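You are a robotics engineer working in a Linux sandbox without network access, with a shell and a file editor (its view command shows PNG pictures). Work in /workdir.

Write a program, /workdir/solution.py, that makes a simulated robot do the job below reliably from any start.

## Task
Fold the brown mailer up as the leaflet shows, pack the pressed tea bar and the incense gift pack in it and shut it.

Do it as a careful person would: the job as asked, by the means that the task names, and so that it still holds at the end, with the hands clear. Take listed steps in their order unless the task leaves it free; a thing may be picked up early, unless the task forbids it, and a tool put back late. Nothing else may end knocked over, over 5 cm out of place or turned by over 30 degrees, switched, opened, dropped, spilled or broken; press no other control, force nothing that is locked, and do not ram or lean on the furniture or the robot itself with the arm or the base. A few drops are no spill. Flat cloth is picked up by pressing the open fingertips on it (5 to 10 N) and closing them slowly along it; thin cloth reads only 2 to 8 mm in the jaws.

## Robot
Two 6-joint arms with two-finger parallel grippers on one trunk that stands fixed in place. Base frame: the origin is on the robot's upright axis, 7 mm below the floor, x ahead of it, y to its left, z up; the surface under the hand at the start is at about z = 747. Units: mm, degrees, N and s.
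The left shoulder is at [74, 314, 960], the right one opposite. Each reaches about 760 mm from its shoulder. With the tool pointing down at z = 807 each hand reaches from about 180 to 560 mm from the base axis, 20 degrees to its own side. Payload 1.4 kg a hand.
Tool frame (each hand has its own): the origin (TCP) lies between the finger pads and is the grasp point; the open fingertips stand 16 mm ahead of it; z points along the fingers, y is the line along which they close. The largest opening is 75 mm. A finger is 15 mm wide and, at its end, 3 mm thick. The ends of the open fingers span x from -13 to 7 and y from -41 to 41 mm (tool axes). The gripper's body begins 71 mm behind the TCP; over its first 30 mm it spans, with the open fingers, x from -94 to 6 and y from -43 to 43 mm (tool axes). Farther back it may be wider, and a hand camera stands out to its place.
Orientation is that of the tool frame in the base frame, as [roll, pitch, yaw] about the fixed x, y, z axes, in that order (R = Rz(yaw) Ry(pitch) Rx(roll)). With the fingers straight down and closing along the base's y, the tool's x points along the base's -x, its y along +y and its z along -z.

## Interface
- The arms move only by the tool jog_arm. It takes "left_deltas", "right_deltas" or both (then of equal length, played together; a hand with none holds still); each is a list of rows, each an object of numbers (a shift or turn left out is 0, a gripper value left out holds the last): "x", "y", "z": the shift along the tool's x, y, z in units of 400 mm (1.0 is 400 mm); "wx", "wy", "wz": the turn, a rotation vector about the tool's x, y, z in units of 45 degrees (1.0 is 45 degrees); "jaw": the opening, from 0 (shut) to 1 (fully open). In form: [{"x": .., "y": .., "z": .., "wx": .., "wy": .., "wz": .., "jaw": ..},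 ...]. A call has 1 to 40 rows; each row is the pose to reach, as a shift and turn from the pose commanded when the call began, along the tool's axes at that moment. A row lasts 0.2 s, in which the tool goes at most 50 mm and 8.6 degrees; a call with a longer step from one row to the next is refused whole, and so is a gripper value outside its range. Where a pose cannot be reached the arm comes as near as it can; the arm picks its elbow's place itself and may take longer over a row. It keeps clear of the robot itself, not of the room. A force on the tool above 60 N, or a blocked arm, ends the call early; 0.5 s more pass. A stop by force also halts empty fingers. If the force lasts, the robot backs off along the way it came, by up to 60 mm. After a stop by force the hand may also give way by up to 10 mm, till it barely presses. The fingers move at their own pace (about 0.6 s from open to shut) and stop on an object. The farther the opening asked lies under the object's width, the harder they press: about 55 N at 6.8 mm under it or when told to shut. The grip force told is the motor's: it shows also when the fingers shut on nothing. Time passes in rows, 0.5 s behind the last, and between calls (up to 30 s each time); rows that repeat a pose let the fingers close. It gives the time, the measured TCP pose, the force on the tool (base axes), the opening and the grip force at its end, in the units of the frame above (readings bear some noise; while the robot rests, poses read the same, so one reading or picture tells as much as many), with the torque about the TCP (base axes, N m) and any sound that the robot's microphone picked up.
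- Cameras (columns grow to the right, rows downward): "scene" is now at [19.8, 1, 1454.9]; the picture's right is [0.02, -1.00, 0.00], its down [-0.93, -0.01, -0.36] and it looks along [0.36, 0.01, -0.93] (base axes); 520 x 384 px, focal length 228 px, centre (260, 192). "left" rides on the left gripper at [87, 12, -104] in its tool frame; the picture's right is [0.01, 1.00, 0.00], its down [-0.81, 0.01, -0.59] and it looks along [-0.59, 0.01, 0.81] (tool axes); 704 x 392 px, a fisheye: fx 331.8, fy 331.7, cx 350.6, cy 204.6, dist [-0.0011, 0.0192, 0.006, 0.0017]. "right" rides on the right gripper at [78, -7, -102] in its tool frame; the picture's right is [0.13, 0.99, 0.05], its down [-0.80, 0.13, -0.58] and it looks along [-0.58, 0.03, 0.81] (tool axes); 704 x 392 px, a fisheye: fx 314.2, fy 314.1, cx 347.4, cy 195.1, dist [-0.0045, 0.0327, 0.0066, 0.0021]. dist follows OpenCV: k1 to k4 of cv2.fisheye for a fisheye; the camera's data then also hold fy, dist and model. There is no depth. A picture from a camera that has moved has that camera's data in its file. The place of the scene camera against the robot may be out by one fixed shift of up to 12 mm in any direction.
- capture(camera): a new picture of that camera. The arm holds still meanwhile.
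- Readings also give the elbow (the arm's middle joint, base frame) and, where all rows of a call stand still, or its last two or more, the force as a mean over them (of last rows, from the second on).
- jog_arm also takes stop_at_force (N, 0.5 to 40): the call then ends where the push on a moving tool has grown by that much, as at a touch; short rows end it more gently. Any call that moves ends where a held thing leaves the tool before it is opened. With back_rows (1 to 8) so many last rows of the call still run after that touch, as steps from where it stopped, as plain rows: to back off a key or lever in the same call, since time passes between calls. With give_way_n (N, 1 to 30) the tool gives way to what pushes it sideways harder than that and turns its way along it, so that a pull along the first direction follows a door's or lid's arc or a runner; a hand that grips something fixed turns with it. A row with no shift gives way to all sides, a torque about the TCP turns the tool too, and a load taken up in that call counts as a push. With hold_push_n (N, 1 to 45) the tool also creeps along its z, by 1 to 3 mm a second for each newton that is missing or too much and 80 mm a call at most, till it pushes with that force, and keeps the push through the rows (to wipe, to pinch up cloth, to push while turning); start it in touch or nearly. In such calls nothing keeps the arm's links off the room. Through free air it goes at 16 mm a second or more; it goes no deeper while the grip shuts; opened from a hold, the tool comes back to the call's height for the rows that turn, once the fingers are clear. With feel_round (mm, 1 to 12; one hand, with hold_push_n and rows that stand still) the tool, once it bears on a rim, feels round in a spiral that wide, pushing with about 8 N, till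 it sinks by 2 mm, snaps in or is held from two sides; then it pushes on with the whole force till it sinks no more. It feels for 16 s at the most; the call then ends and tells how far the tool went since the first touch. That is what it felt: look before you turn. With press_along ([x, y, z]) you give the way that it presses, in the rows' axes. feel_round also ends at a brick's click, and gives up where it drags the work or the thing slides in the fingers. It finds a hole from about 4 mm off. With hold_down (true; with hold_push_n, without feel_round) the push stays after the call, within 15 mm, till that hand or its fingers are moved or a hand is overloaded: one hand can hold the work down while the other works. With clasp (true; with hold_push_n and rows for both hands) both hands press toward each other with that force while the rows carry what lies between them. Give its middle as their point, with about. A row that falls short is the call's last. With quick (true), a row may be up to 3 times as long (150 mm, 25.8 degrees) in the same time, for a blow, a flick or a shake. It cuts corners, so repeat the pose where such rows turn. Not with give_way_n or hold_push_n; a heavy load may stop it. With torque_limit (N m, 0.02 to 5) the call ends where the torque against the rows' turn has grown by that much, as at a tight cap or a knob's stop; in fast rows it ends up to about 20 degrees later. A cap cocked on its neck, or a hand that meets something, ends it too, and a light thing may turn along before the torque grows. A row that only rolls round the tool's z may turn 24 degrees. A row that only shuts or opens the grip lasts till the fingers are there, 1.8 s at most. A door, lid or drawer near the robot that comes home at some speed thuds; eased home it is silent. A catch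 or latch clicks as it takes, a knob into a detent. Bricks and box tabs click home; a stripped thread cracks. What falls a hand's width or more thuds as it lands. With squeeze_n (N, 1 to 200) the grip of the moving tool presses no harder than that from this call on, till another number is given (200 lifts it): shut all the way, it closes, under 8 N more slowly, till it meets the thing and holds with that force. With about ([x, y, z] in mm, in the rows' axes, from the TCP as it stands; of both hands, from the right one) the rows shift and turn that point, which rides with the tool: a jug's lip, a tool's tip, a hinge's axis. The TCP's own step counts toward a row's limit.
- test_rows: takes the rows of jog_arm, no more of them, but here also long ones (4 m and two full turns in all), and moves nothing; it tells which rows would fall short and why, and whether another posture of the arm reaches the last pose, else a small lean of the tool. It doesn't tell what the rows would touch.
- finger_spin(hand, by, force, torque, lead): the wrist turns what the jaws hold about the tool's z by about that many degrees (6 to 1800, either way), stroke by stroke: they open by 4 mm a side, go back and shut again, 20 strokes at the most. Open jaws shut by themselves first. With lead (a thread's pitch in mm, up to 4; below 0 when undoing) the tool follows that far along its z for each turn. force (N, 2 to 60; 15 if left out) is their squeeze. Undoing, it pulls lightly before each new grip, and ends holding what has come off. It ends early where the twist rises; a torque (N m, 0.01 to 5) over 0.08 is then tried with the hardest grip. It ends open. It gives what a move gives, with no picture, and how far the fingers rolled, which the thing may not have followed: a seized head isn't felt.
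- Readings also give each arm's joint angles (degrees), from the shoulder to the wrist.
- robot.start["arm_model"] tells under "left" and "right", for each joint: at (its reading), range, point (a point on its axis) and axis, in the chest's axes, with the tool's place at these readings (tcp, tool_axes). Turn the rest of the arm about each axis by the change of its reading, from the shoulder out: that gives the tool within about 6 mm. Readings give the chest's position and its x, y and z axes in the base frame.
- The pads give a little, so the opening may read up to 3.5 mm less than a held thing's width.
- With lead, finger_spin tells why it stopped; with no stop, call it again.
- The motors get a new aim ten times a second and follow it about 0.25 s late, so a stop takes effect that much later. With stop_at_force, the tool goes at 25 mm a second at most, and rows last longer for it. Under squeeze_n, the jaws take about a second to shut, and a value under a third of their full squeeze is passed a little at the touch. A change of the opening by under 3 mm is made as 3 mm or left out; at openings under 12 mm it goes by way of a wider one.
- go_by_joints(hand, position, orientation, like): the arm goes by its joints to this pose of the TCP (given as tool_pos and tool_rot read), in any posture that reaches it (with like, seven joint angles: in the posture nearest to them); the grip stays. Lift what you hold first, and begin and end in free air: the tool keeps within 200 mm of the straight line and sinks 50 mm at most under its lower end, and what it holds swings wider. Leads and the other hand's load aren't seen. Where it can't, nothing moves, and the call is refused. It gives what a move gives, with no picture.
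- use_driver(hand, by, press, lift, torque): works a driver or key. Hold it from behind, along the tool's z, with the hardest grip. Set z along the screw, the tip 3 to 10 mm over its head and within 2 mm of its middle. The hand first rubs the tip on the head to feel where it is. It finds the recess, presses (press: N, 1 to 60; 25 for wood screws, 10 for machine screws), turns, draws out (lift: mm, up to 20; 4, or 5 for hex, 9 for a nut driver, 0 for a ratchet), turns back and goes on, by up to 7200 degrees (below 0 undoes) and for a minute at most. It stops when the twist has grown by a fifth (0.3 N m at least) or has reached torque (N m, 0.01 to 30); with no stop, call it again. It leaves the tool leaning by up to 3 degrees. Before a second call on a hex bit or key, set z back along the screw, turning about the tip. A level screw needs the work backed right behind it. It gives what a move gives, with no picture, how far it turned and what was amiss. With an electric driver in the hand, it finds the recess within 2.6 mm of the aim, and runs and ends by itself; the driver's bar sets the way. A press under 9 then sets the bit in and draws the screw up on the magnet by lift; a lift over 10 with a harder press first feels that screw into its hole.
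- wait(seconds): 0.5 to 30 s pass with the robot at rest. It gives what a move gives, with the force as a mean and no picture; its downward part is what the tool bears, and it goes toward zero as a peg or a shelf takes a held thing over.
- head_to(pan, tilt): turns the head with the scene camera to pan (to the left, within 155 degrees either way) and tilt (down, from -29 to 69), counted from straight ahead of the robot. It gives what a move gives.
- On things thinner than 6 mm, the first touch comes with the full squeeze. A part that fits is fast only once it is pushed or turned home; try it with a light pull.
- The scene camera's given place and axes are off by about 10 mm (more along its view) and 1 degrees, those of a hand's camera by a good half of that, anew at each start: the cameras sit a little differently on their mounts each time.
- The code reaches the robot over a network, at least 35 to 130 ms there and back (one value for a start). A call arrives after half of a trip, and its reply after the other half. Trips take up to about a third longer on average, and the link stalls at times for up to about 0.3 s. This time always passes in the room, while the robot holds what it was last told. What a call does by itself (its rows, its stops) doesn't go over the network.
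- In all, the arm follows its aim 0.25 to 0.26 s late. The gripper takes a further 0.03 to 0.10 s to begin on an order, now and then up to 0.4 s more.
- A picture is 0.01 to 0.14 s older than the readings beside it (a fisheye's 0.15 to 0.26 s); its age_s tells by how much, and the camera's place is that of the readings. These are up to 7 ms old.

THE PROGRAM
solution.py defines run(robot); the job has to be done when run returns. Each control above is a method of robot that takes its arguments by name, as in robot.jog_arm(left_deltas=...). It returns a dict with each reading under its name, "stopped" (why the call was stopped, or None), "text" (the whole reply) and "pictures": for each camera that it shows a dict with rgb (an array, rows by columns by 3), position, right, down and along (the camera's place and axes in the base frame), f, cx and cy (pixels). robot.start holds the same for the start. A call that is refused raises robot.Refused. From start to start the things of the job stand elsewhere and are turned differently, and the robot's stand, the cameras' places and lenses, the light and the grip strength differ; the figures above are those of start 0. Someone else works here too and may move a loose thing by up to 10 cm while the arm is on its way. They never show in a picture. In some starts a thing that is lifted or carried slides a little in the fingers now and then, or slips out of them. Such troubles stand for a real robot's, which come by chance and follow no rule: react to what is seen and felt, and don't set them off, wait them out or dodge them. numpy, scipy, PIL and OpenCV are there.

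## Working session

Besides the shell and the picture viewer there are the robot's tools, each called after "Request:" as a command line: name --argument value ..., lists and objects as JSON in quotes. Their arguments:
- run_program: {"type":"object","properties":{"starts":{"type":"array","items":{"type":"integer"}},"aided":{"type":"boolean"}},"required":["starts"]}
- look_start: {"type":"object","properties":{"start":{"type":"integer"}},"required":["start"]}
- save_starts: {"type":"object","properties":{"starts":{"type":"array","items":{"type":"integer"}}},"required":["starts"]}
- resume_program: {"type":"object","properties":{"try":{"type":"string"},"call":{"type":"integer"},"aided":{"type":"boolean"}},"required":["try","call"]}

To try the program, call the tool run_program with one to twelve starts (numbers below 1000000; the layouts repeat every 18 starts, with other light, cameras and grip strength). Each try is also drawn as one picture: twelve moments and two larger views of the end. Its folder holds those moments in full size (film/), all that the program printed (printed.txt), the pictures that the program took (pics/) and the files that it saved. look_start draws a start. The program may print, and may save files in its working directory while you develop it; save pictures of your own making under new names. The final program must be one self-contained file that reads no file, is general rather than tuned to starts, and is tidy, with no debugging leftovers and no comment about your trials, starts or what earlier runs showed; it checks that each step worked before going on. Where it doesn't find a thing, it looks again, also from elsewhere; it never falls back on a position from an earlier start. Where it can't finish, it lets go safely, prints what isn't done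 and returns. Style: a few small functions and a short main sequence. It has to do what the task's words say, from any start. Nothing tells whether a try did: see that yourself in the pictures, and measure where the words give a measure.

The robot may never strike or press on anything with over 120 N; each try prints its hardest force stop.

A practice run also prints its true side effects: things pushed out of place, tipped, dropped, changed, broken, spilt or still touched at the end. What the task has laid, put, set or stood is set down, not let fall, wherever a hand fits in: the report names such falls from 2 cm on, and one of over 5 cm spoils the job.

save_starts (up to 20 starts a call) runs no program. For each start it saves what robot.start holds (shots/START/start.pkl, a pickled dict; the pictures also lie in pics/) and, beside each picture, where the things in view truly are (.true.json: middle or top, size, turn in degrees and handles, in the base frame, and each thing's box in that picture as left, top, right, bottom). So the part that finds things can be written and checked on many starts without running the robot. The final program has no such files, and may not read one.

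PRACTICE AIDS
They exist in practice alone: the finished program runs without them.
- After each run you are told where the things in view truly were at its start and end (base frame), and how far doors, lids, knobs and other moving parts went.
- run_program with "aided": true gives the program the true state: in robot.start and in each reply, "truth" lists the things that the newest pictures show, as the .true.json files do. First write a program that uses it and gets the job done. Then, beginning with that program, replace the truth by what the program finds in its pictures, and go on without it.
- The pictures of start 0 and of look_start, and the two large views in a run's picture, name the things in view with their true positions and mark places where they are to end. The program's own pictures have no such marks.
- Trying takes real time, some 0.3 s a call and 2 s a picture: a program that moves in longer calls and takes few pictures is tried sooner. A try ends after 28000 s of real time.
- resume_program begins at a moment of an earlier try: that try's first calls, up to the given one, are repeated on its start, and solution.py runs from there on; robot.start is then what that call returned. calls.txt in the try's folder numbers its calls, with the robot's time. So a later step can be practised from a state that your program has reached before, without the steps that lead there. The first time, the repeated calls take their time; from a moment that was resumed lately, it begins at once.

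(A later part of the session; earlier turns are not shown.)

```bash
cd /workdir && cat src/5_cell.py
```

```text
# ---------------------------------------------------------------- seeing and calibrating

CLEAR = 960.0  # a height at which the hands pass over the table
HEAD_TILT = 62


class Cell(Rig):
    """The robot with what it knows of the table and the mailer."""

    def __init__(self, robot):
        super().__init__(robot)
        self.box, self.head, self.table = Mailer((400, 0, 740), 0), None, None
        self.surveys = []

    def arm_on(self, side):
        """The arm on the mailer's right (1) or left (-1), with its lid away from the robot."""
        return self.right if side > 0 else self.left

    def other(self, arm):
        return self.left if arm is self.right else self.right

    def view(self, arm=None):
        """A new picture from a hand, or from the head."""
        name = arm.name if arm else 'scene'
        view = View(self.robot.capture(camera=name)['pictures'][name])
        if arm is None:
            view.eye, view.axes = self.head or (view.eye, view.axes)
            view.pivot, view.doubt = vec(380, 0, 740), vec(0.7, 0.7, 0.7, 0.3, 0.3, 0.1)
            view.hide(block((0, 172), (-420, 420), (830, 892)))
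        elif arm.mount:
            self.place_view(view, arm, arm.pose)
        else:
            return view
        if self.table:
            view.on_table = cv2.fillPoly(0 * view.on_table, [view.project(self.table.outline).astype(np.int32)], 1)
        for other in self.arms:
            parts = hand_parts(other.pose) + arm_parts(other, other.pose)
            for part in parts[:3] if other is arm else parts:
                view.hide(part)
        return view

    @staticmethod
    def place_view(view, arm, pose):
        view.eye, view.axes = pose.p + pose.R @ arm.mount[0], pose.R @ arm.mount[1]
        view.pivot, view.doubt = pose.p, vec(1.5, 1.5, 1.0, 0.3, 0.3, 0.3)

    def rest_pose(self, arm):
        return Pose(vec(250, 400 * arm.side, CLEAR), DOWN)

    def park(self, *arms):
        """Take hands straight up and then out to their sides."""
        arms = arms or self.arms
        self.move({arm: arm.aim.but(Z * max(CLEAR - 60 - arm.aim.p[2], 0)) for arm in arms})
        self.swing({arm: self.rest_pose(arm) for arm in arms}, rest=1)

    def back_off(self):
        """After a mishap, let go and draw both hands back along their fingers."""
        for arm in self.arms:
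            try:
                pose = arm.aim.but(push=np.zeros(6), gap=min(arm.read.gap + 8, 75))
                away = 70 * (pose.p[2] < CLEAR - 40) * unit(Z - 2 * pose.R[:, 2])
                self.move({arm: [pose.but(Z), pose.but(away + Z)]}, speed=12, squeeze_n=200)
            except (Trouble, self.robot.Refused):
                self.anchor(arm)

    def approach(self, goals):
        """Swing hands near the mailer, and make sure that it still lies where it lay."""
        self.swing(goals)
        if missing(self.view(), self.box) > 2500:
            raise Trouble('the mailer has moved')

    def look(self, expected=()):
        """See where the mailer lies and how it is folded, from other places where that fails."""
        for ahead, aside, up, turns in ((10, 280, 150, 40), (-50, 310, 210, 180), (40, 340, 180, 180)):
            x, y, z = self.box.at(0, 20, up)
            self.swing({arm: Pose(vec(np.clip(x, 330, 440) + ahead, y + aside * arm.side, z),
                                  rot(-15 * arm.side * X) @ axes(-Z, arm.side * Y)) for arm in self.arms}, rest=2)
            views = [self.view(), *map(self.view, self.arms)]
            seen = estimate(views, self.box, dict(expected), range(-turns, turns + 1, 4))
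            if seen:
                self.box = seen
                return
        raise Trouble('the mailer cannot be made out')

    def find_blank(self):
        """Find the flat blank with the head, turning it where that fails. Gives how far it has moved."""
        for pan in (None, -25, 25):
            if pan:
                self.note(self.robot.head_to(pan=pan, tilt=HEAD_TILT))
                self.head = None
            view, before = self.view(), self.box.outline()
            score, found = search_place(view, self.box, range(-180, 180, 4))
            if score > 0.42:
                fit(found, [view], doubts(20, 5, height=0 if self.head else 15))
                self.box = found
                return norm(view.project(before) - view.project(found.outline())).max() * 800 / view.lens['f']
        raise Trouble('the flat blank is not in sight')

    def survey(self, looks):
        """Look at the flat blank from several poses, and learn the arms' and cameras' errors."""
        shots, middle = [], self.box.at(0, 30, 0)
        for arm in self.arms:
            for ahead, aside, up, fingers, camera in looks:
                flip = vec(1, arm.side, 1)
                place = vec(np.clip(middle[0] + ahead, 290, 460), middle[1] + aside * arm.side, middle[2] + up)
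                pose = Pose(place, axes(flip * fingers, flip * camera))
                while arm.margin(pose) < 5 and pose.p[1] * arm.side < 250:
                    pose = pose.but(15 * arm.side * Y)
                if arm.margin(pose) >= 5:
                    self.swing({arm: pose}, rest=2)
                    shots.append((arm, self.view(arm), arm.read, arm.way, arm.pose))
            self.park(arm)
        if self.find_blank() > 12:
            return self.survey(looks)
        for arm in self.arms:
            if not arm.mount:
                self.learn_mount(arm, [shot for shot in shots if shot[0] is arm])
        sightings = []
        for arm, view, read, way, pose in shots:
            self.place_view(view, arm, pose)
            for part in hand_parts(pose)[:3]:
                view.hide(part)
            view.pivot, view.doubt = view.eye, vec(12, 12, 10, 3, 3, 3)
            if fit(self.box, [view], doubts(), (60, 45, 30, 20, 12, 8, 5, 3, 3))[0] > 70:
                tool = view.axes @ arm.mount[1].T
                tip = view.eye - tool @ arm.mount[0] - self.box.origin
                sightings.append((arm, arm.solve(read), way, Pose(tip @ self.box.axes, self.box.axes.T @ tool)))
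        self.surveys.append((np.r_[self.box.origin[:2], self.box.angle['base']], sightings))
        self.calibrate()

    @staticmethod
    def learn_mount(arm, shots):
        _, first, read, _, _ = shots[0]
        view = View(first.lens | {'rgb': np.mean([shot[1].rgb for shot in shots], 0)})
        view.eye, view.axes = (view.eye - read.p) @ read.R, read.R.T @ view.axes
        arm.mount = find_mount(view, read.gap)

    def calibrate(self):
        """Fit the arms' errors, the table's height and the blank's places to all sightings."""
        count = len(ARM_DOUBT)

        def misses(unknowns):
            errors = dict(zip(self.arms, unknowns[:2 * count].reshape(2, -1) * ARM_DOUBT))
            result = [unknowns[:2 * count]]
            for (x, y, yaw), (_, sightings) in zip(unknowns[2 * count + 1:].reshape(-1, 3), self.surveys):
                blank = Mailer((x, y, unknowns[2 * count]), yaw)
                for arm, q, way, seen in sightings:
                    pose, seen = arm.true_pose(q, way, errors=errors[arm]), blank.hand(seen.p, seen.R)
                    result += [(pose.p - seen.p + 25 * (pose.R - seen.R)[:, 2]) / vec(1.6, 1.6, 0.8),
                               turn_of(pose.R @ seen.R.T) / 0.35]
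            return np.concatenate(result)
        start = np.concatenate([np.zeros(2 * count), self.box.origin[2:]] + [place for place, _ in self.surveys])
        unknowns = least_squares(misses, start, loss='soft_l1', f_scale=2.5, x_scale='jac', max_nfev=12).x
        self.misses = misses(unknowns)  #DEV
        for arm, errors in zip(self.arms, unknowns[:2 * count].reshape(2, -1) * ARM_DOUBT):
            arm.errors = errors
            arm.aim = arm.pose.but(gap=arm.aim.gap)
        self.box = Mailer((*unknowns[-3:-1], unknowns[2 * count]), unknowns[-1])
        self.head = None
        view = self.view()
        view.pivot, view.doubt = view.eye, vec(10, 10, 14, 1, 1, 1)
        fit(self.box, [view], doubts(), (45, 30, 20, 12, 6, 4, 3))
        self.head = view.eye, view.axes


# Where the hands look at the blank from: ahead, to their own side, up; fingers and camera.
FIRST_LOOKS = (
    (-30, 130, 150, (0.1, -0.3, -1), (-1, 0, 0)),
    (0, 60, 110, (0.3, 0.2, -1), (-0.3, 1, 0)),
    (40, 30, 110, (-0.3, -0.1, -1), (-1, -1, 0)),
)
MORE_LOOKS = (
    (-40, 150, 80, (0, -1, -1), (-1, 0, 0)),
    (70, 60, 90, (0.2, -0.3, -1), (0, 1, 0)),
    (-110, -20, 80, (-0.5, -0.3, -1), (0, 1, 0)),
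    (-20, -60, 80, (0, 0, -1), (-1, 0, 0)),
    (-60, 120, 80, (0.2, 0.4, -1), (-1, -1.5, 0)),
)
```

```bash
cd /workdir && cat src/6_moves.py; cat dev/hooks.py
```

```text
# ---------------------------------------------------------------- handling card

class Hinge:
    """A crease that lies on the table, and hand poses in the plane in which its flap swings."""

    def __init__(self, box, panel, along=0.0, camera=None, forward=0.0):
        _, crease, way, outline = PANELS[panel]
        self.box, self.way = box, vec(*way, 0)
        self.spindle = np.cross(self.way, Z)
        self.point = vec(*crease, BOARD / 2) + along * abs(self.spindle)
        self.length = ((vec(*outline) - crease) @ way).max()
        camera = self.spindle * np.sign(self.spindle @ box.near) if camera is None else camera
        self.upright = rot(forward * np.cross(Z, camera)) @ axes(-Z, camera)

    def turn(self, angle):
        return rot(angle * self.spindle)

    def tip(self, out, up, lean, gap=0.0, inward=0.0):
        """The outer fingertip so far out from the crease, with the hand leaning outward."""
        return self.box.hand(self.point + out * self.way + up * Z, self.turn(-lean) @ self.upright,
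                             gap, -inward * self.way, self.way)

    def behind(self, angle, radius, force=0.0, lean=48.0):
        """Shut fingertips pushing on the flap's outer face."""
        turn = self.turn(angle)
        return self.box.hand(self.point + turn @ (radius * self.way - BOARD * Z),
                             self.turn(-lean) @ self.upright, push=force * turn @ Z)

    def spanning(self, tilt=0.0, gap=75.0, back=5.0, up=0.0, press=0.0, edge=(0, 0)):
        """One fingertip pressing behind the crease, the other pushing the edge in and up."""
        point = self.point - back * self.way + (BOARD / 2 + up) * Z
        pose = self.box.hand(point, self.turn(tilt - 3.5) @ self.upright, gap, -press * Z, -self.way)
        turn = self.box.axes @ self.turn(tilt)
        return pose.pushing(turn @ (edge[1] * Z - edge[0] * self.way), self.box.at(*point) + gap * turn @ self.way)


def pry(cell, arm, hinge, tilt=30, strokes=1):
    """Bend a flat flap up a little: span it, nip it lightly by its edge and tilt the hand."""
    span, wide = hinge.spanning, hinge.length
    cell.swing({arm: span(back=67 - wide, up=75)})
    cell.move({arm: [span(back=67 - wide, up=up) for up in (15, -1)]}, speed=10)
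    for _ in range(strokes):
        cell.move({arm: [span(back=67 - wide, press=26, edge=(0, -4)),
                         span(gap=wide + 7, back=6, press=28, edge=(4, -4))]}, speed=2)
        cell.grip(arm, 0, NIP)
        for stage in ((7, 32, (5, 1)), (15, 32, (5, 2)), (tilt, 32, (0, 3))), ((tilt / 2, 28, (0, 0)),):
            if arm.read.gap > wide - 12:
                cell.move({arm: [span(angle, wide + 6, press=press, edge=edge).but(gap=0)
                                 for angle, press, edge in stage]}, turn=4, rest=15)
        cell.grip(arm, arm.read.gap + 5)
        cell.move({arm: [arm.aim.but(push=np.zeros(6)), span(back=67 - wide, up=5)]}, speed=6)
    cell.move({arm: span(back=67 - wide, up=75)})


def leaning(box, way, lean, forward=0.0):
    """Tool axes with the camera toward the robot and the hand leaning one way and forward."""
    return rot(lean * np.cross(Z, way)) @ rot(forward * np.cross(Z, box.near)) @ axes(-Z, box.near)


def hold(cell, arm, point, way, lean, forward=0.0, force=22.0):
    """Press the card to the table with shut fingertips, the hand leaning out of the way."""
    box = cell.box
    tool = leaning(box, way, lean, forward)
    cell.swing({arm: box.hand(point + 80 * Z, tool)})
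    cell.move({arm: [box.hand(point + 12 * Z, tool), box.hand(point - Z, tool)]}, speed=12)
    cell.move({arm: box.hand(point, tool, push=-force * Z)})


def let_go(cell, arm):
    pose = arm.aim.but(push=np.zeros(6))
    cell.move({arm: [pose, pose.but(80 * Z)]}, speed=15)


def carry(cell, middle, yaw):
    """Slide the mailer by its front wall to another place and turn, with new grasps as needed."""
    def grasp(box, along, side, gap=0, up=2):
        slant = 0.42 * gap * cosd(box.angle['front'])
        return box.hand(vec(along, -55 - slant, 18 + up), axes(-Z, side * X), gap)

    def reach(arm, along, side):
        for count, box in enumerate(stages):
            over_lid = box.angle['back'] > 20 and unit(arm.shoulder - box.origin) @ box.axes[:, 1] > -0.2
            if over_lid or room(cell, arm, grasp(box, along, side, 60)) < 4:
                return count - abs(along) / 100
        return len(stages) - abs(along) / 100

    for _ in range(6):
        box = cell.box
        start, turn = box.at(*MIDDLE)[:2], wrap(yaw - box.angle['base'])
        if abs(turn) < 4 and norm(start - middle) < 12:
            return
        stages = [box.placed(place, yaw - turn) for place in np.linspace(start, middle, 4)]
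        stages += [box.placed(middle, angle) for angle in np.linspace(yaw - turn, yaw, 2 + int(abs(turn) / 8))]
        arm, *where = max(itertools.product(cell.arms, (-70, -25, 25, 70), (1, -1)), key=lambda o: reach(*o))
        stages = stages[:math.ceil(reach(arm, *where))]
        if len(stages) < 2:
            break
        cell.park(cell.other(arm))
        cell.swing({arm: grasp(box, *where, 70, 65)})
        cell.move({arm: [grasp(box, *where, 70, 0), grasp(box, *where, 0, 0)]}, speed=8, rest=3)
        if arm.read.gap > 1:
            cell.move({arm: [grasp(stage, *where) for stage in stages]}, speed=12, turn=4)
            box = cell.box = stages[-1]
        cell.move({arm: [grasp(box, *where, *end) for end in ((0, 0), (60, 0), (60, 65))]}, speed=10)
        look(cell)
    raise Trouble('the mailer cannot be brought to the work place')


def room(cell, arm, *poses):
    """How much the poses leave to the joints' limits, the table and the robot's cross beam."""
    corners = np.vstack([part for pose in poses for part in hand_parts(pose)[2:]])
    return min(arm.margin(*poses), corners[:, 2].min() - cell.box.origin[2] - 8, corners[:, 0].min() - 168)


def raise_front(cell):
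    box = cell.box
    options = [(arm, Hinge(box, 'front', along, side * X))
               for arm, along, side in itertools.product(cell.arms, (-30, 30, -65, 65), (1, -1))]
    arm, hinge = max(options, key=lambda o: min(room(cell, o[0], o[1].spanning(gap=40), o[1].spanning(32)), 15))
    say('pry', arm.name, hinge.point, hinge.upright[:, 0])  #DEV
    pry(cell, arm, hinge, 30 + np.clip(arm.margin(hinge.spanning(32)), -6, 4), 2)

    def holding(arm):
        aside = -arm.side * box.axes[1]
        return (aside * 60).clip(-vec(45, 10, 0), vec(45, 20, 0)) + BOARD * Z, aside, 45

    def worth(arm, hinge):
        apart = (hinge.point - holding(arm)[0]) @ box.axes[1] * arm.side
        return min(room(cell, arm, hinge.tip(60, 0, 5, 75), hinge.tip(-25, 34, 8, 35)), 8) + min(apart, 70) / 3
    arm, hinge = max(options, key=lambda option: worth(*option))
    say('push', arm.name, hinge.point, hinge.upright[:, 0])  #DEV
    cell.park(cell.other(arm))
    cell.swing({arm: hinge.tip(66, 75, 4, 75)})
    hold(cell, cell.other(arm), *holding(arm))
    cell.move({arm: hinge.tip(66, 1, 4, 75)}, speed=10)
    cell.move({arm: [hinge.tip(*stage) for stage in
                     ((56, 1, 8, 70, 4), (50, 15, 8, 45, 5), (32, 28, 8, 35, 4), (3, 38, 8, 35, 5), (-14, 36, 8, 35, 6))]},
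              speed=5)
    cell.wait(SETTLE)
    cell.move({arm: [hinge.tip(40, 35, 8, 60), hinge.tip(40, 90, 8, 60)]}, speed=10)
    let_go(cell, cell.other(arm))


def sideways_arm(cell, way):
    """The arm on the side to which one of the mailer's directions points."""
    return cell.left if cell.box.axes[1] @ way > 0 else cell.right


def overfold_front(cell):
    """Fold the front wall far past upright, so that it springs back to standing."""
    hinge = Hinge(cell.box, 'front', 25 * cell.box.near[0])
    arm = sideways_arm(cell, hinge.way)
    hold(cell, cell.other(arm), vec(hinge.point[0], 30, BOARD), Y, 50)
    cell.swing({arm: hinge.tip(75, 70, 55)})
    cell.move({arm: [hinge.tip(70, 28, 55), hinge.behind(50, 42, 0, 55)]}, speed=12)
    cell.move({arm: [hinge.behind(angle, 46, angle / 20, 55) for angle in (90, 105, 120, 138)]}, speed=8)
    cell.insist(arm)
    cell.wait(SETTLE)
    cell.move({arm: [hinge.behind(110, 46, 3, 55), hinge.behind(80, 46, 0, 55), hinge.tip(90, 80, 55)]}, speed=10)
    let_go(cell, cell.other(arm))


def raise_back(cell):
    """Lift the lid by its tuck flap and push the back wall up after it."""
    box = cell.box
    hinge = Hinge(box, 'back', 25 * box.near[0])
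    arm = sideways_arm(cell, hinge.way)
    pry(cell, arm, Hinge(box, 'tuck', 25 * box.near[0]), 28)
    hold(cell, cell.other(arm), vec(hinge.point[0], -8, BOARD), -Y, 28)
    cell.swing({arm: hinge.tip(228, 70, 48)})
    cell.move({arm: [hinge.tip(224, 2, 48), hinge.tip(205, 2, 48)]}, speed=8)
    cell.move({arm: [hinge.behind(*stage) for stage in (
        (15, 202, 0, 52), (30, 195, 1, 70), (40, 150, 1, 72), (50, 110, 2, 72), (70, 52, 3, 66),
        (90, 46, 4, 66), (116, 46, 6, 66))]}, speed=12)
    cell.wait(SETTLE)
    cell.move({arm: [hinge.behind(90, 46, 3, 66), hinge.behind(50, 50, 0, 68)]}, speed=12)
    let_go(cell, cell.other(arm))


def overfold_back(cell):
    """Press the back wall far over, against a hand on the front wall."""
    front, back = (Hinge(cell.box, wall, 25 * cell.box.near[0]) for wall in ('front', 'back'))
    arm = sideways_arm(cell, back.way)
    cell.move({cell.other(arm): [front.tip(40, 85, 50), front.tip(40, 50, 60)]})

    def press(*stages):
        cell.move({arm: [back.behind(angle, radius, force, 66) for angle, radius, _, force in stages],
                   cell.other(arm): [front.behind(angle, radius + 10, force, 64) for _, radius, angle, force in stages]},
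                  speed=6)
    for stage in ((60, 42, 80, 0), (78, 37, 100, 2.5), (90, 34, 114, 4.5), (105, 33, 130, 7), (120, 32, 138, 9), (140, 32, 140, 11)):
        press(stage)
    cell.wait(SETTLE)
    snap(cell, 's')  #DEV
    press((110, 31, 110, 4), (80, 30, 80, 0), (45, 45, 45, 0))


def fold_ear(cell, name, side):
    box, arm, ear = cell.box, cell.arm_on(side), (name, side)
    end = 1 if name == 'back ear' else -1

    def behind(angle, height, radius=38, off=0):
        folded = box.folded({ear: angle})
        tool = leaning(box, side * X, 45, (30 if end > 0 else 12) * np.clip(angle / 100, 0, 1))
        point, inner = (folded.on(ear, side * (95 + radius), end * (54 + height), z) for z in (0, 1))
        reach = abs((inner - point) @ tool) @ (6, 2.5, 0) + off
        return box.hand(point - reach * (inner - point), tool, push=(inner - point) * angle / 60 * (off == 0))
    rest = box.angle[ear]
    cell.swing({arm: behind(rest, 58, 85, 22)})
    cell.move({arm: behind(rest, 26, off=22)}, speed=12)
    for stage in ((30, 26), (60, 26), (90, 22), (115, 16), (135, 10)):
        cell.move({arm: behind(*stage)}, speed=8)
    cell.wait(SETTLE)
    cell.move({arm: [behind(110, 8), behind(80, 7, off=3), behind(90, 35, 45, 70)]}, speed=10)


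def level_tool(side):
    """Tool axes, from one side of the mailer, in which the fingers' long edges lie level."""
    return axes(vec(-side * sind(47), 0, -cosd(47)), Z)


def across(box, side, v, z, gap, press=0.0):
    pose = box.hand(vec(side * 78, v, z + 3), level_tool(side), gap)
    return pose.pushing(-press * Z, box.at(side * 95, v, z))


def press_ears(cell, side):
    """Hold the front and back walls upright, and the mailer down, with a finger across each ear."""
    box, arm = cell.box, cell.arm_on(side)

    def on_ears(share, up=0.0, press=0.0):
        folded = box.folded({wall: box.angle[wall] + share * (90 - box.angle[wall]) for wall in ('front', 'back')})
        front, back = (folded.on((ear, side), side * 133, v) for ear, v in (('front ear', -102.4), ('back ear', 102.4)))
        middle = (front[1] + back[1]) / 2 + 2 + press / 3
        return across(box, side, middle, max(front[2], back[2]) + up, back[1] - front[1] - 3, press)
    cell.swing({arm: on_ears(0, 40).but(box.axes @ X * side * 90)})
    cell.move({arm: [on_ears(0, 30), on_ears(0, 8)]}, speed=15)
    cell.move({arm: [on_ears(*stage) for stage in ((0, 0, 3), (0.5, 0, 8), (1.1, 0, 14))]}, speed=3)


def press_home(cell, side):
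    """Press on a rolled side wall: its tabs go into their slots, and the mailer is held."""
    box, arm = cell.box, cell.arm_on(side)
    cell.swing({arm: across(box, side, -18, 100, 40).but(box.axes @ X * side * 90)})
    cell.move({arm: [across(box, side, -18, z, 40) for z in (85, 72)]}, speed=15)
    cell.move({arm: [across(box, side, -18, 63, 40, press) for press in (3, 20)]}, speed=3)


def draw_back(cell, side):
    """Take a hand off the mailer's side, and out of the way."""
    arm = cell.arm_on(side)
    pose = arm.aim.but(push=np.zeros(6))
    cell.move({arm: [pose, pose.but(25 * Z), pose.but(cell.box.axes @ vec(side * 110, 0, 50))]}, speed=15)


def get_under(cell, side):
    """Tip the tray by its front wall, and put the other hand's fingertips under the side that rises."""
    box, arm, helper = cell.box, cell.arm_on(side), cell.arm_on(-side)
    hinge = Hinge(box, ('outer', side), -10, forward=15)

    def grasp(gap, up=0.0, tip=0.0):
        turn, pivot = rot(-side * tip * Y), vec(-98 * side, 0, 0)
        point = box.on('front', -35 * side, -84) + up * Z
        return box.hand(pivot + turn @ (point - pivot), turn @ rot(5 * X) @ axes(-Z, -side * X), gap)
    cell.swing({helper: grasp(50, 60), arm: hinge.tip(138, 50, 48)})
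    cell.move({helper: [grasp(50), grasp(0)], arm: hinge.tip(136, 3, 48)}, speed=10, rest=3)
    cell.move({helper: grasp(0, 5, 5)}, turn=2)
    snap(cell, arm.name[0])  #DEV
    cell.move({arm: hinge.tip(108, 3, 48)}, speed=8)
    cell.move({helper: [grasp(0), grasp(50), grasp(50, 70)]}, speed=10, turn=2)


def roll_side(cell, side):
    box, arm = cell.box, cell.arm_on(side)
    hinge = Hinge(box, ('outer', side), -10, forward=15)

    def astride(inner, outer):
        """One fingertip on either side of the wall, each at its (u, z)."""
        out, down = np.subtract(outer, inner) * (1, -1)
        return box.hand(vec(side * inner[0], -8, inner[1]), leaning(box, side * X, atan2d(down, out), 30),
                        math.hypot(out, down), finger=-side * X)
    cell.move({arm: [hinge.behind(*stage) for stage in
                     ((15, 108, 0, 52), (35, 102, 1, 60), (55, 95, 1, 60), (80, 95, 2, 48))]}, speed=12)
    for stage in (((88, 100), (112, 75)), ((66, 88), (114, 45)), ((56, 68), (102, 40)), ((56, 46), (101, 32)),
                  ((62, 28), (101, 24)), ((72, 19), (101, 19))):
        cell.move({arm: astride(*stage)}, speed=6)
    cell.move({arm: astride((76, 12), (101, 12))}, speed=6)
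    cell.grip(arm, 15)
    cell.grip(arm, 0, 20)
    snap(cell, 's')  #DEV
    cell.wait(5)
    cell.move({arm: arm.aim.but(-Z, gap=13)}, rest=5, squeeze_n=200)
    cell.move({arm: [arm.aim.but(2 * Z, gap=40), astride((75, 110), (115, 110))]}, speed=10)


def fold_wing(cell, side):
    """Push a wing round with one finger, and pinch it toward the lid, which the other finger backs."""
    box, arm, wing = cell.box, cell.arm_on(side), ('wing', side)

    def behind(angle, lid, height, radius=37, off=0):
        point, inner = (box.folded({wing: angle, 'lid': lid}).on(wing, side * (87 + radius), 113 + height, z - off)
                        for z in (0, 1))
        push = (inner - point) * (1, angle < 90, 1) * (1 + angle / 50) * (off == 0)
        point = point + vec(4 * side, 3 * (angle < 90), 0)
        return box.hand(point, level_tool(side), max(57 - point[1], 20), push, finger=-Y)
    rest = box.angle[wing], box.angle['lid']
    cell.swing({arm: behind(*rest, 42, 110, 25)})
    cell.move({arm: behind(*rest, 42, off=25)}, speed=12)
    for stage in ((25, 12, 42), (50, 12, 44), (75, 8, 50), (100, 2, 58), (120, 0, 60), (142, 0, 60)):
        cell.move({arm: behind(*stage)}, speed=6)
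    cell.wait(SETTLE)
    snap(cell, 's', arm.name[0])  #DEV
    cell.move({arm: [behind(110, 0, 60), behind(85, 0, 60, off=3), behind(85, 0, 60, off=70)]}, speed=10)


def fold_tuck(cell):
    """Take the tuck flap by its faces and bend it forward."""
    box, arm = cell.box, cell.right

    def holding(tuck, lid, gap=0, radius=18):
        point = box.folded({'tuck': tuck, 'lid': lid}).on('tuck', 20, 217.6 + radius)
        return box.hand(point, rot((tuck + lid) * X) @ rot(12 * Y) @ axes(-Z, X), gap)
    rest = box.angle['tuck'] + 15, box.angle['lid']
    cell.swing({arm: holding(70, 0, 70, 90)})
    cell.move({arm: [holding(*rest, 70, 70), holding(*rest, 70)]}, speed=12)
    cell.grip(arm, 0)
    for stage in ((50, -5), (75, -10), (98, -14)):
        cell.move({arm: holding(*stage)}, turn=3)
    cell.wait(SETTLE)
    cell.move({arm: [holding(60, -3), holding(60, -3, 50, 20), holding(60, -3, 50, 80)]}, speed=12, turn=4)


def shut_lid(cell):
    """Bend the tuck flap under, take it and the lid between the fingers, swing them in, and press."""
    box, arm, along = cell.box, cell.right, -15
    hinge = box.on('lid', along, 113)

    def fork(point, finger, lean, gap, inward, onward):
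        radial = unit(hinge - point)
        return box.hand(point + 2 * Z, rot(lean * X) @ rot(22 * Y) @ axes(-Z, X), gap,
                        inward * radial + onward * np.cross(radial, X), finger * Y)

    def on_tuck(tuck, lid, lean, gap, inward=0.0, onward=0.0, radius=32, off=0.0):
        point = box.folded({'tuck': tuck, 'lid': lid}).on('tuck', along, 217.6 + radius, -off)
        return fork(point, -1, lean, gap, inward, onward)

    def on_lid(lid, lean, gap, onward, back):
        return fork(box.folded({'lid': lid}).on('lid', along, 217.6 - back, 0), 1, lean, gap, 0, onward)

    def reach(pose):
        tips = pose.p + vec(0.5, -0.5)[:, None] * pose.gap * pose.R[:, 1]
        return norm(tips - box.at(*hinge)).max()
    tuck, lid = box.angle['tuck'], box.angle['lid']
    above = on_tuck(tuck, lid, 10, 50, radius=38, off=30)
    cell.swing({arm: above.but(box.axes @ vec(0, -50, 10))})
    cell.move({arm: [above, on_tuck(tuck, lid, 8, 50, radius=40)]}, speed=12)
    cell.move({arm: on_tuck(75, 12, 4, 50, 2.5, 0.5, 35)}, speed=5)
    cell.move({arm: on_tuck(95, 15, 0, 50, 4.5, 0.6)}, speed=5)
    for inward in np.arange(5.0, 12.0):
        cell.move({arm: on_tuck(121, 18, 0, 42, inward, 0.7)}, speed=5)
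        say('   reach', reach(arm.pose), reach(arm.aim))  #DEV
        if reach(arm.pose) < reach(arm.aim) + 2:
            break
    cell.move({arm: on_tuck(121, 19, 0, 32, inward, 0.7)}, speed=5)
    for lid in (26, 36, 46, 58, 72):
        cell.move({arm: on_tuck(121, lid, lid - 30, 32, 2.5, 2.2)}, speed=5)
    snap(cell, 's', 'r')  #DEV
    for stage in ((76, 25, 38, 3, 28), (78, 5, 50, 3, 22), (90, -8, 50, 4, 16), (90, -8, 50, 14, 16)):
        cell.move({arm: on_lid(*stage)}, speed=5, turn=3)
    cell.wait(SETTLE)
    let_go(cell, arm)


NIP = 14.0  # the light squeeze that lifts a flap by its edge
SETTLE = 15.0  # seconds in which a crease that is held takes its set
# ---------------------------------------------------------------- DEV HOOKS
import pickle, base64, zlib, traceback, time, builtins, sys, types
np.set_printoptions(precision=1, suppress=True, linewidth=200)
_out = open('out.txt', 'w')
def say(*a): _out.write(' '.join('%.1f' % x if isinstance(x, float) else str(x) for x in a) + '\n'); _out.flush()
TN = {'front wall': 'front', 'back wall': 'back', 'lid': 'lid', 'tuck flap': 'tuck'}
for _s, _k in (('left', -1), ('right', 1)):
    for _a, _b in (('front ear', 'front ear'), ('back ear', 'back ear'), ('outer wall', 'outer'), ('wall top', 'top'), ('inner wall', 'inner'), ('lid wing', 'wing')): TN[_s + ' ' + _a] = (_b, _k)
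def sn(n): return {'front': 'F', 'back': 'B', 'lid': 'Lid', 'tuck': 'Tk', 'base': 'yaw'}[n] if isinstance(n, str) else 'LR'[n[1] > 0] + ''.join(w[0] for w in n[0].split())
def angs(a): return ' '.join('%s=%.0f' % (sn(n), a[n]) for n in NAMES if n in a and abs(a[n]) > 1.5)
class Spy:
    def __init__(s, robot):
        s.r = robot; s.n = 0; s.start = robot.start; s.Refused = robot.Refused; s.T = {}; s.A = {}; s.pics = []; s.c = None; s.verbose = 0; s.shown = {}; s.take(robot.start)
    def take(s, r):
        new = {}
        for t in r.get('truth', []):
            s.T[t['name']] = t
            if 'now' in t: new[TN[t['name'][13:]]] = t['now']
        m = s.T.get('brown mailer')
        for wall, end in (('front', -1), ('back', 1)):
            for t in r.get('truth', []):
                if wall not in new and t['name'].endswith(wall + ' ear') and m and m['tilt'] < 1:
                    ax = np.array(t['axis']) @ rot(m['yaw'] * Z); ax = ax * (1 if ax[2] > 0 else -1)
                    if ax[2] > .2: new[wall] = atan2d(ax[2], end * ax[1])
        s.A |= new
        m = s.T.get('brown mailer')
        if m: new['M'] = (int(m['centre'][0]), int(m['centre'][1]), int(m['centre'][2]), int(m['yaw']), m['tilt'])
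        ch = {k: v for k, v in new.items() if (v != s.shown.get(k) if k == 'M' else abs(v - s.shown.get(k, 0)) > .7)}
        if s.verbose: s.shown |= ch
        return ' '.join('M%s' % (v,) if k == 'M' else '%s=%.0f' % (sn(k), v) for k, v in ch.items())
    def __getattr__(s, name):
        def call(**kw):
            r = getattr(s.r, name)(**kw); s.n += 1; tr = s.take(r)
            if name == 'capture': s.pics.append((s.n, kw['camera'], r['pictures'][kw['camera']]))
            ex = [l for l in r['text'].split('\n') if not l.startswith(('left_', 'right_', 'left joints', 'right joints', 'chest', 'head', 'clock', 'stops so'))] if name != 'capture' else []
            if ex or s.verbose and (name != 'capture' or tr):
                o = []
                if s.c and s.c.box and name == 'jog_arm':
                    s.c.note(r); b = s.c.box
                    for a in s.c.arms:
                        if a.name + '_deltas' in kw: o.append('%s%s F%s g%.1f/%.0f' % (a.name[0], (a.pose.p - b.origin) @ b.axes, (np.array(r[a.name + '_force']) @ b.axes).round().astype(int), a.read.gap, r[a.name+'_gripper_force']))
                say(s.n, *o, '|', tr, *ex)
            return r
        return call
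FITS = []
_fit = fit
def fit(mailer, views, doubt, *a):
    before = (mailer.origin.copy(), dict(mailer.angle)); vs = [(v.lens, v.eye, v.axes, v.pivot, v.doubt, np.packbits(v.hidden), v.raw) for v in views]
    r = _fit(mailer, views, doubt, *a)
    FITS.append(dict(n=SPY.n, before=before, after=(mailer.origin.copy(), dict(mailer.angle)), views=vs, poses=[(v.eye, v.axes) for v in views], doubt=doubt, args=a, truth=dict(SPY.A), T=SPY.T.get('brown mailer'), result=r))
    return r
_vi = View.__init__
def _init(s, p): _vi(s, p); s.raw = p['rgb']
View.__init__ = _init
def pack_state(c):
    P = lambda p: None if p is None else (p.p, p.R, p.gap, p.push)
    d = {k: v for k, v in c.__dict__.items() if k not in ('robot', 'left', 'right', 'arms', 'reply', 'box', 'surveys')}
    return dict(d=d, box=c.box and (c.box.origin, c.box.angle), surveys=[(p, [(a.name, q, w, P(s)) for a, q, w, s in S]) for p, S in c.surveys], A=SPY.A, T=SPY.T,
                arms=[(a.errors, a.way, a.mount, P(a.aim), P(a.command), a.adrift) for a in c.arms], n=SPY.n)
def mark(c, name):
    c.wait(0.5); say('MARK', name, SPY.n, 't', c.reply['clock'], '| true', angs(SPY.A)); pickle.dump(pack_state(c), open(f'state_{name}.pkl', 'wb'))
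def restore(c):
    s = pickle.loads(zlib.decompress(base64.b64decode(STATE))); c.__dict__ |= s['d']; SPY.n += s['n']; SPY.A = s['A'] | SPY.A; SPY.T = s['T'] | SPY.T
    c.box = Mailer(s['box'][0], 0); c.box.angle = s['box'][1]
    c.surveys = [(p, [(getattr(c, a), q, w, Pose(*x)) for a, q, w, x in S]) for p, S in s['surveys']]
    for a, (e, w, m, aim, cmd, ad) in zip(c.arms, s['arms']): a.errors, a.way, a.mount, a.aim, a.command, a.adrift = e, w, m, Pose(*aim), Pose(*cmd), ad
def snap(c, *cams):
    for k in cams: c.robot.capture(camera={'s': 'scene', 'l': 'left', 'r': 'right'}[k]); say('  pic', len(SPY.pics) - 1, k)
def run(robot):
    global SPY
    SPY = Spy(robot); c = SPY.c = Cell(SPY)
    try:
        if STATE: restore(c)
        trial(c)
    except Exception: say(traceback.format_exc())
    finally:
        say('END', SPY.n, '| true', angs(SPY.A)); pickle.dump((SPY.pics, FITS), open('log.pkl', 'wb'))
def watch_pose(c, arm):
    return Pose(vec(340, 270 * arm.side, c.box.origin[2] + 150), rot(-15 * arm.side * X) @ axes(-Z, vec(-.3, arm.side, 0)))
def report(c, r=None):
    m = SPY.T['brown mailer']; b = c.box
    say('  fit', r and r[0], 'origin', b.origin, 'err', b.origin[:2] - m['centre'][:2], '%.1f' % wrap(b.angle['base'] - m['yaw']), '|', angs(b.angle), '| true', angs(SPY.A))
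def look(c, expect={}, doubt={}, cheat=True):
    v, SPY.verbose = SPY.verbose, 0
    c.swing({a: watch_pose(c, a) for a in c.arms}, rest=2)
    c.box = c.box.folded(expect)
    report(c, fit(c.box, [c.view(), c.view(c.left), c.view(c.right)], doubts(8, 3, doubt, 4), (30, 20, 14, 9, 6, 4, 3))); say('  pics', len(SPY.pics) - 3)
    if cheat: c.box.angle |= SPY.A
    SPY.verbose = v
```

```bash
cd /workdir; cat dev/geo.py; for i in 7 8 9 10 11 12 13 14 15; do echo "--- t$i"; cat dev/t$i.py; done; cat o; cat m.py
```

```text
import sys,json,glob,pickle
sys.path.insert(0,'/workdir/tmp')
from core import *
np.set_printoptions(precision=1,suppress=True,linewidth=200)
L,R=Arm('left',1),Arm('right',-1)
def truth(k):
    T={}
    for f in glob.glob(f'/workdir/shots/{k}/pics/*.true.json'):
        for t in json.load(open(f))['things']: T[t['name']]=t
    return T
def cloud(pose):
    out=[]
    for part in hand_parts(pose):
        for s in np.linspace(0,.5,6): out.append((part[:,None]*s+part[None]*(1-s)).reshape(-1,3))
    return np.vstack(out)
def beam_clear(pose):
    P=cloud(pose); d=np.maximum(np.maximum(vec(0,-420,830)-P,P-vec(170,420,890)),0); return norm(d).min()
def apart(a,b):
    from scipy.spatial import cKDTree
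    return cKDTree(cloud(a)).query(cloud(b))[0].min()
from scipy.spatial import ConvexHull
_g=np.mgrid[-230:231:4,-115:275:4].reshape(2,-1).T
_n=PANEL_MAP[2*_g[:,1]+600,2*_g[:,0]+600]
CARD=np.r_[np.c_[_g,np.full(len(_g),1.5)][_n<255],RIM]; CARD_N=np.r_[_n[_n<255],RIM_PANEL]
PN=['f+','f-','body','neck','cam','upper','fore','wrist','motor']
def card_points(box):
    T,S=map(np.array,zip(*box.frames().values())); return S[CARD_N]+np.einsum('nij,nj->ni',T[CARD_N],CARD)
def clear(arm,pose,box,skip=(),lim=12,first=0):
    P=card_points(box); out={}
    for n,part in list(zip(PN,hand_parts(pose)+arm_parts(arm,pose)))[first:]:
        E=ConvexHull(part).equations; d=(P@E[:,:3].T+E[:,3]).max(1)-1.5
        for k in np.unique(CARD_N[d<lim]):
            if NAMES[k] not in skip: out[n,NAMES[k]]=round(d[CARD_N==k].min())
        if n not in('f+','f-') and part[:,2].min()-box.origin[2]<lim: out[n,'table']=round(part[:,2].min()-box.origin[2])
    return ' '.join('%s/%s:%d'%(a,b if isinstance(b,str) else b[0]+'LR'[b[1]>0],v) for (a,b),v in out.items())
--- t7
def do_side(c,side):
    arm=c.arm_on(side)
    SPY.verbose=0
    pry(c,arm,Hinge(c.box,('inner',side),-22,forward=10),30)
    hold(c,c.other(arm),vec(-35*side,-28,3),-side*X,20,6)
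    SPY.verbose=1
    fold_ear(c,'back ear',side); fold_ear(c,'front ear',side); snap(c,arm.name[0],'s')
    mark(c,'ears%d'%side)
    roll_side(c,side); snap(c,arm.name[0])
    let_go(c,c.other(arm))
    look(c,{(n,side):88 for n in ('front ear','back ear','outer','top','inner')},{})
    mark(c,'side%d'%side)
def trial(c):
    do_side(c,1)
--- t8
def do_side(c,side):
    arm=c.arm_on(side)
    SPY.verbose=0
    pry(c,arm,Hinge(c.box,('inner',side),-22,forward=10),30)
    hold(c,c.other(arm),vec(-35*side,-28,3),-side*X,20,12)
    SPY.verbose=1
    fold_ear(c,'back ear',side); fold_ear(c,'front ear',side); snap(c,arm.name[0])
    mark(c,'ears%d'%side)
    roll_side(c,side); snap(c,arm.name[0])
    let_go(c,c.other(arm))
    look(c,{(n,side):88 for n in ('front ear','back ear','outer','top','inner')},{})
    mark(c,'side%d'%side)
def trial(c):
    overfold_front(c); raise_back(c); mark(c,'half')
    SPY.verbose=1
    overfold_back(c); assert SPY.A['back']>72
    SPY.verbose=0
    look(c,{'front':82,'back':82,'tuck':10},{'front':8,'back':8})
    mark(c,'back')
    carry(c,vec(442,0),-90)
    mark(c,'away')
    assert SPY.A['back']>72
    do_side(c,1)
--- t9
def ears(c,side):
    arm=c.arm_on(side)
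    pry(c,arm,Hinge(c.box,('inner',side),-22,forward=10),30)
    hold(c,c.other(arm),vec(-35*side,-28,3),-side*X,20,16)
    fold_ear(c,'back ear',side); fold_ear(c,'front ear',side)
def trial(c):
    let_go(c,c.left); c.move({c.left:c.left.aim.but(150*Y+30*Z)})
    c.move({c.right:c.right.aim.but(60*Z)})
    ears(c,-1)
    mark(c,'ears')
    SPY.verbose=1
    let_go(c,c.right); c.move({c.right:c.right.aim.but(-150*Y+30*Z)})
    press_ears(c,-1); snap(c,'l','r')
    roll_side(c,1); snap(c,'r')
    let_go(c,c.left)
    look(c,{(n,1):88 for n in ('front ear','back ear','outer','top','inner')},{})
    mark(c,'side1')
--- t10
def trial(c):
    let_go(c,c.right); c.move({c.right:c.right.aim.but(-150*Y+30*Z),c.left:c.left.aim.but(70*Z)})
    look(c,SPY.A)
    c.swing({c.right:Hinge(c.box,('outer',1),-20,forward=12).tip(138,90,48)})
    SPY.verbose=1
    press_ears(c,-1); snap(c,'l','r')
    roll_side(c,1); snap(c,'r')
    let_go(c,c.left)
    look(c,{(n,1):88 for n in ('front ear','back ear','outer','top','inner')},{})
    mark(c,'side1')
--- t11
def trial(c):
    SPY.verbose=1
    c.box.angle['back']=78
    press_ears(c,-1); c.wait(2)
    press_home(c,1); snap(c,'l','r'); c.wait(10)
    let_go(c,c.left); c.move({c.left:c.left.aim.but(100*Y)})
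    pry(c,c.left,Hinge(c.box,('inner',-1),-30,forward=12),24)
    assert SPY.A['inner',-1]>5
    roll_side(c,-1); snap(c,'l')
    press_home(c,-1)
    let_go(c,c.left);let_go(c,c.right)
    look(c,{(n,-1):88 for n in ('front ear','back ear','outer','top','inner')},{})
    mark(c,'tray')
--- t12
def trial(c):
    c.box.angle['back']=78
    press_ears(c,-1); c.wait(2)
    press_home(c,1)
    let_go(c,c.left);let_go(c,c.right)
    c.move({c.left:c.left.aim.but(100*Y),c.right:c.right.aim.but(-100*Y)})
    look(c,SPY.A)
    mark(c,'right')
    SPY.verbose=1
    get_under(c,-1); snap(c,'l')
    c.move({c.right:c.right.aim.but(-140*Y+30*Z)})
    press_home(c,1)
    roll_side(c,-1); snap(c,'l')
    c.move({c.left:c.left.aim.but(100*Y)})
    press_home(c,-1)
    let_go(c,c.left);let_go(c,c.right)
    c.move({c.left:c.left.aim.but(100*Y),c.right:c.right.aim.but(-100*Y)})
    look(c,{(n,-1):88 for n in ('front ear','back ear','outer','top','inner')},{})
    mark(c,'tray')
--- t13
def trial(c):
    get_under(c,-1)
    c.move({c.right:c.right.aim.but(-140*Y+30*Z)})
    SPY.verbose=1
    press_home(c,1)
    SPY.verbose=0
    roll_side(c,-1)
    draw_back(c,-1)
    SPY.verbose=1
    press_home(c,-1)
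    SPY.verbose=0
    draw_back(c,-1);draw_back(c,1)
    look(c,{(n,-1):88 for n in ('front ear','back ear','outer','top','inner')},{})
    mark(c,'tray')
    for side in (1,-1):
        press_home(c,-side)
        SPY.verbose=1
        fold_wing(c,side)
        SPY.verbose=0
        draw_back(c,-side)
    look(c,{('wing',1):85,('wing',-1):85},{})
    mark(c,'wings')
    carry(c,vec(395,-40),0)
    mark(c,'last')
    SPY.verbose=1
    back_stop(c); fold_tuck(c); snap(c,'s','r')
    c.box.angle|=SPY.A
    mark(c,'tuck')
    shut_lid(c); snap(c,'s','r'); c.wait(20); snap(c,'r')
--- t14
def trial(c):
    for side in (1,-1):
        press_home(c,-side)
        SPY.verbose=1
        fold_wing(c,side)
        SPY.verbose=0
        draw_back(c,-side)
        assert SPY.A['wing',side]>60
    look(c,{('wing',1):85,('wing',-1):85},{})
    mark(c,'wings')
    SPY.verbose=1
    hold(c,c.left,vec(-95.5,-5,62),-X,48)
    fold_tuck(c); snap(c,'s','l')
    c.box.angle|=SPY.A
    mark(c,'tuck')
    shut_lid(c); snap(c,'s','l'); c.wait(20); snap(c,'r')
--- t15
def trial(c):
    SPY.verbose=1
    c.move({c.left:[c.left.aim.but(push=np.zeros(6)),c.left.aim.but(40*Z,push=np.zeros(6))]})
    hold(c,c.left,vec(-95.5,-5,62),-X,38,0,34)
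    shut_lid(c); snap(c,'s','l'); draw_back(c,-1); c.wait(30); snap(c,'r')
#!/bin/bash
d=$(ls -dt /workdir/runs/* | head -1); date; echo $d; cat $d/out.txt | tail -n ${1:-80}; tail -5 $d/printed.txt
import sys,glob,pickle,cv2,numpy as np,os
# montage of logged pictures: m.py [run] [indices] [cols] [scale]
if os.path.exists('tmp/a.png'): os.remove('tmp/a.png')
d=sorted(glob.glob('runs/*'),key=os.path.getmtime)[-1] if sys.argv[1]=='-' else glob.glob('runs/%s*'%sys.argv[1])[0]
L=pickle.load(open(d+'/log.pkl','rb'))[0]
idx=eval(sys.argv[2]) if len(sys.argv)>2 and sys.argv[2]!='-' else range(len(L))
cols=int(sys.argv[3]) if len(sys.argv)>3 else 2
sc=float(sys.argv[4]) if len(sys.argv)>4 else 1
ims=[]
for i in idx:
    if i>=len(L): continue
    n,c,p=L[i];a=p['rgb'][:,:,::-1]
    a=cv2.resize(a[90:247,119:401],(704,392),interpolation=cv2.INTER_CUBIC) if c=='scene' else a[::-1,::-1].copy()
    a=cv2.resize(a,None,fx=sc,fy=sc,interpolation=cv2.INTER_AREA if sc<1 else cv2.INTER_CUBIC)
    cv2.putText(a,f'{i} {c} #{n}',(5,20),0,.6,(0,255,255),2);ims.append(a)
while len(ims)%cols: ims.append(ims[0]*0)
cv2.imwrite('tmp/a.png',np.vstack([np.hstack(ims[i:i+cols]) for i in range(0,len(ims),cols)]))
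print(d,len(L))
```

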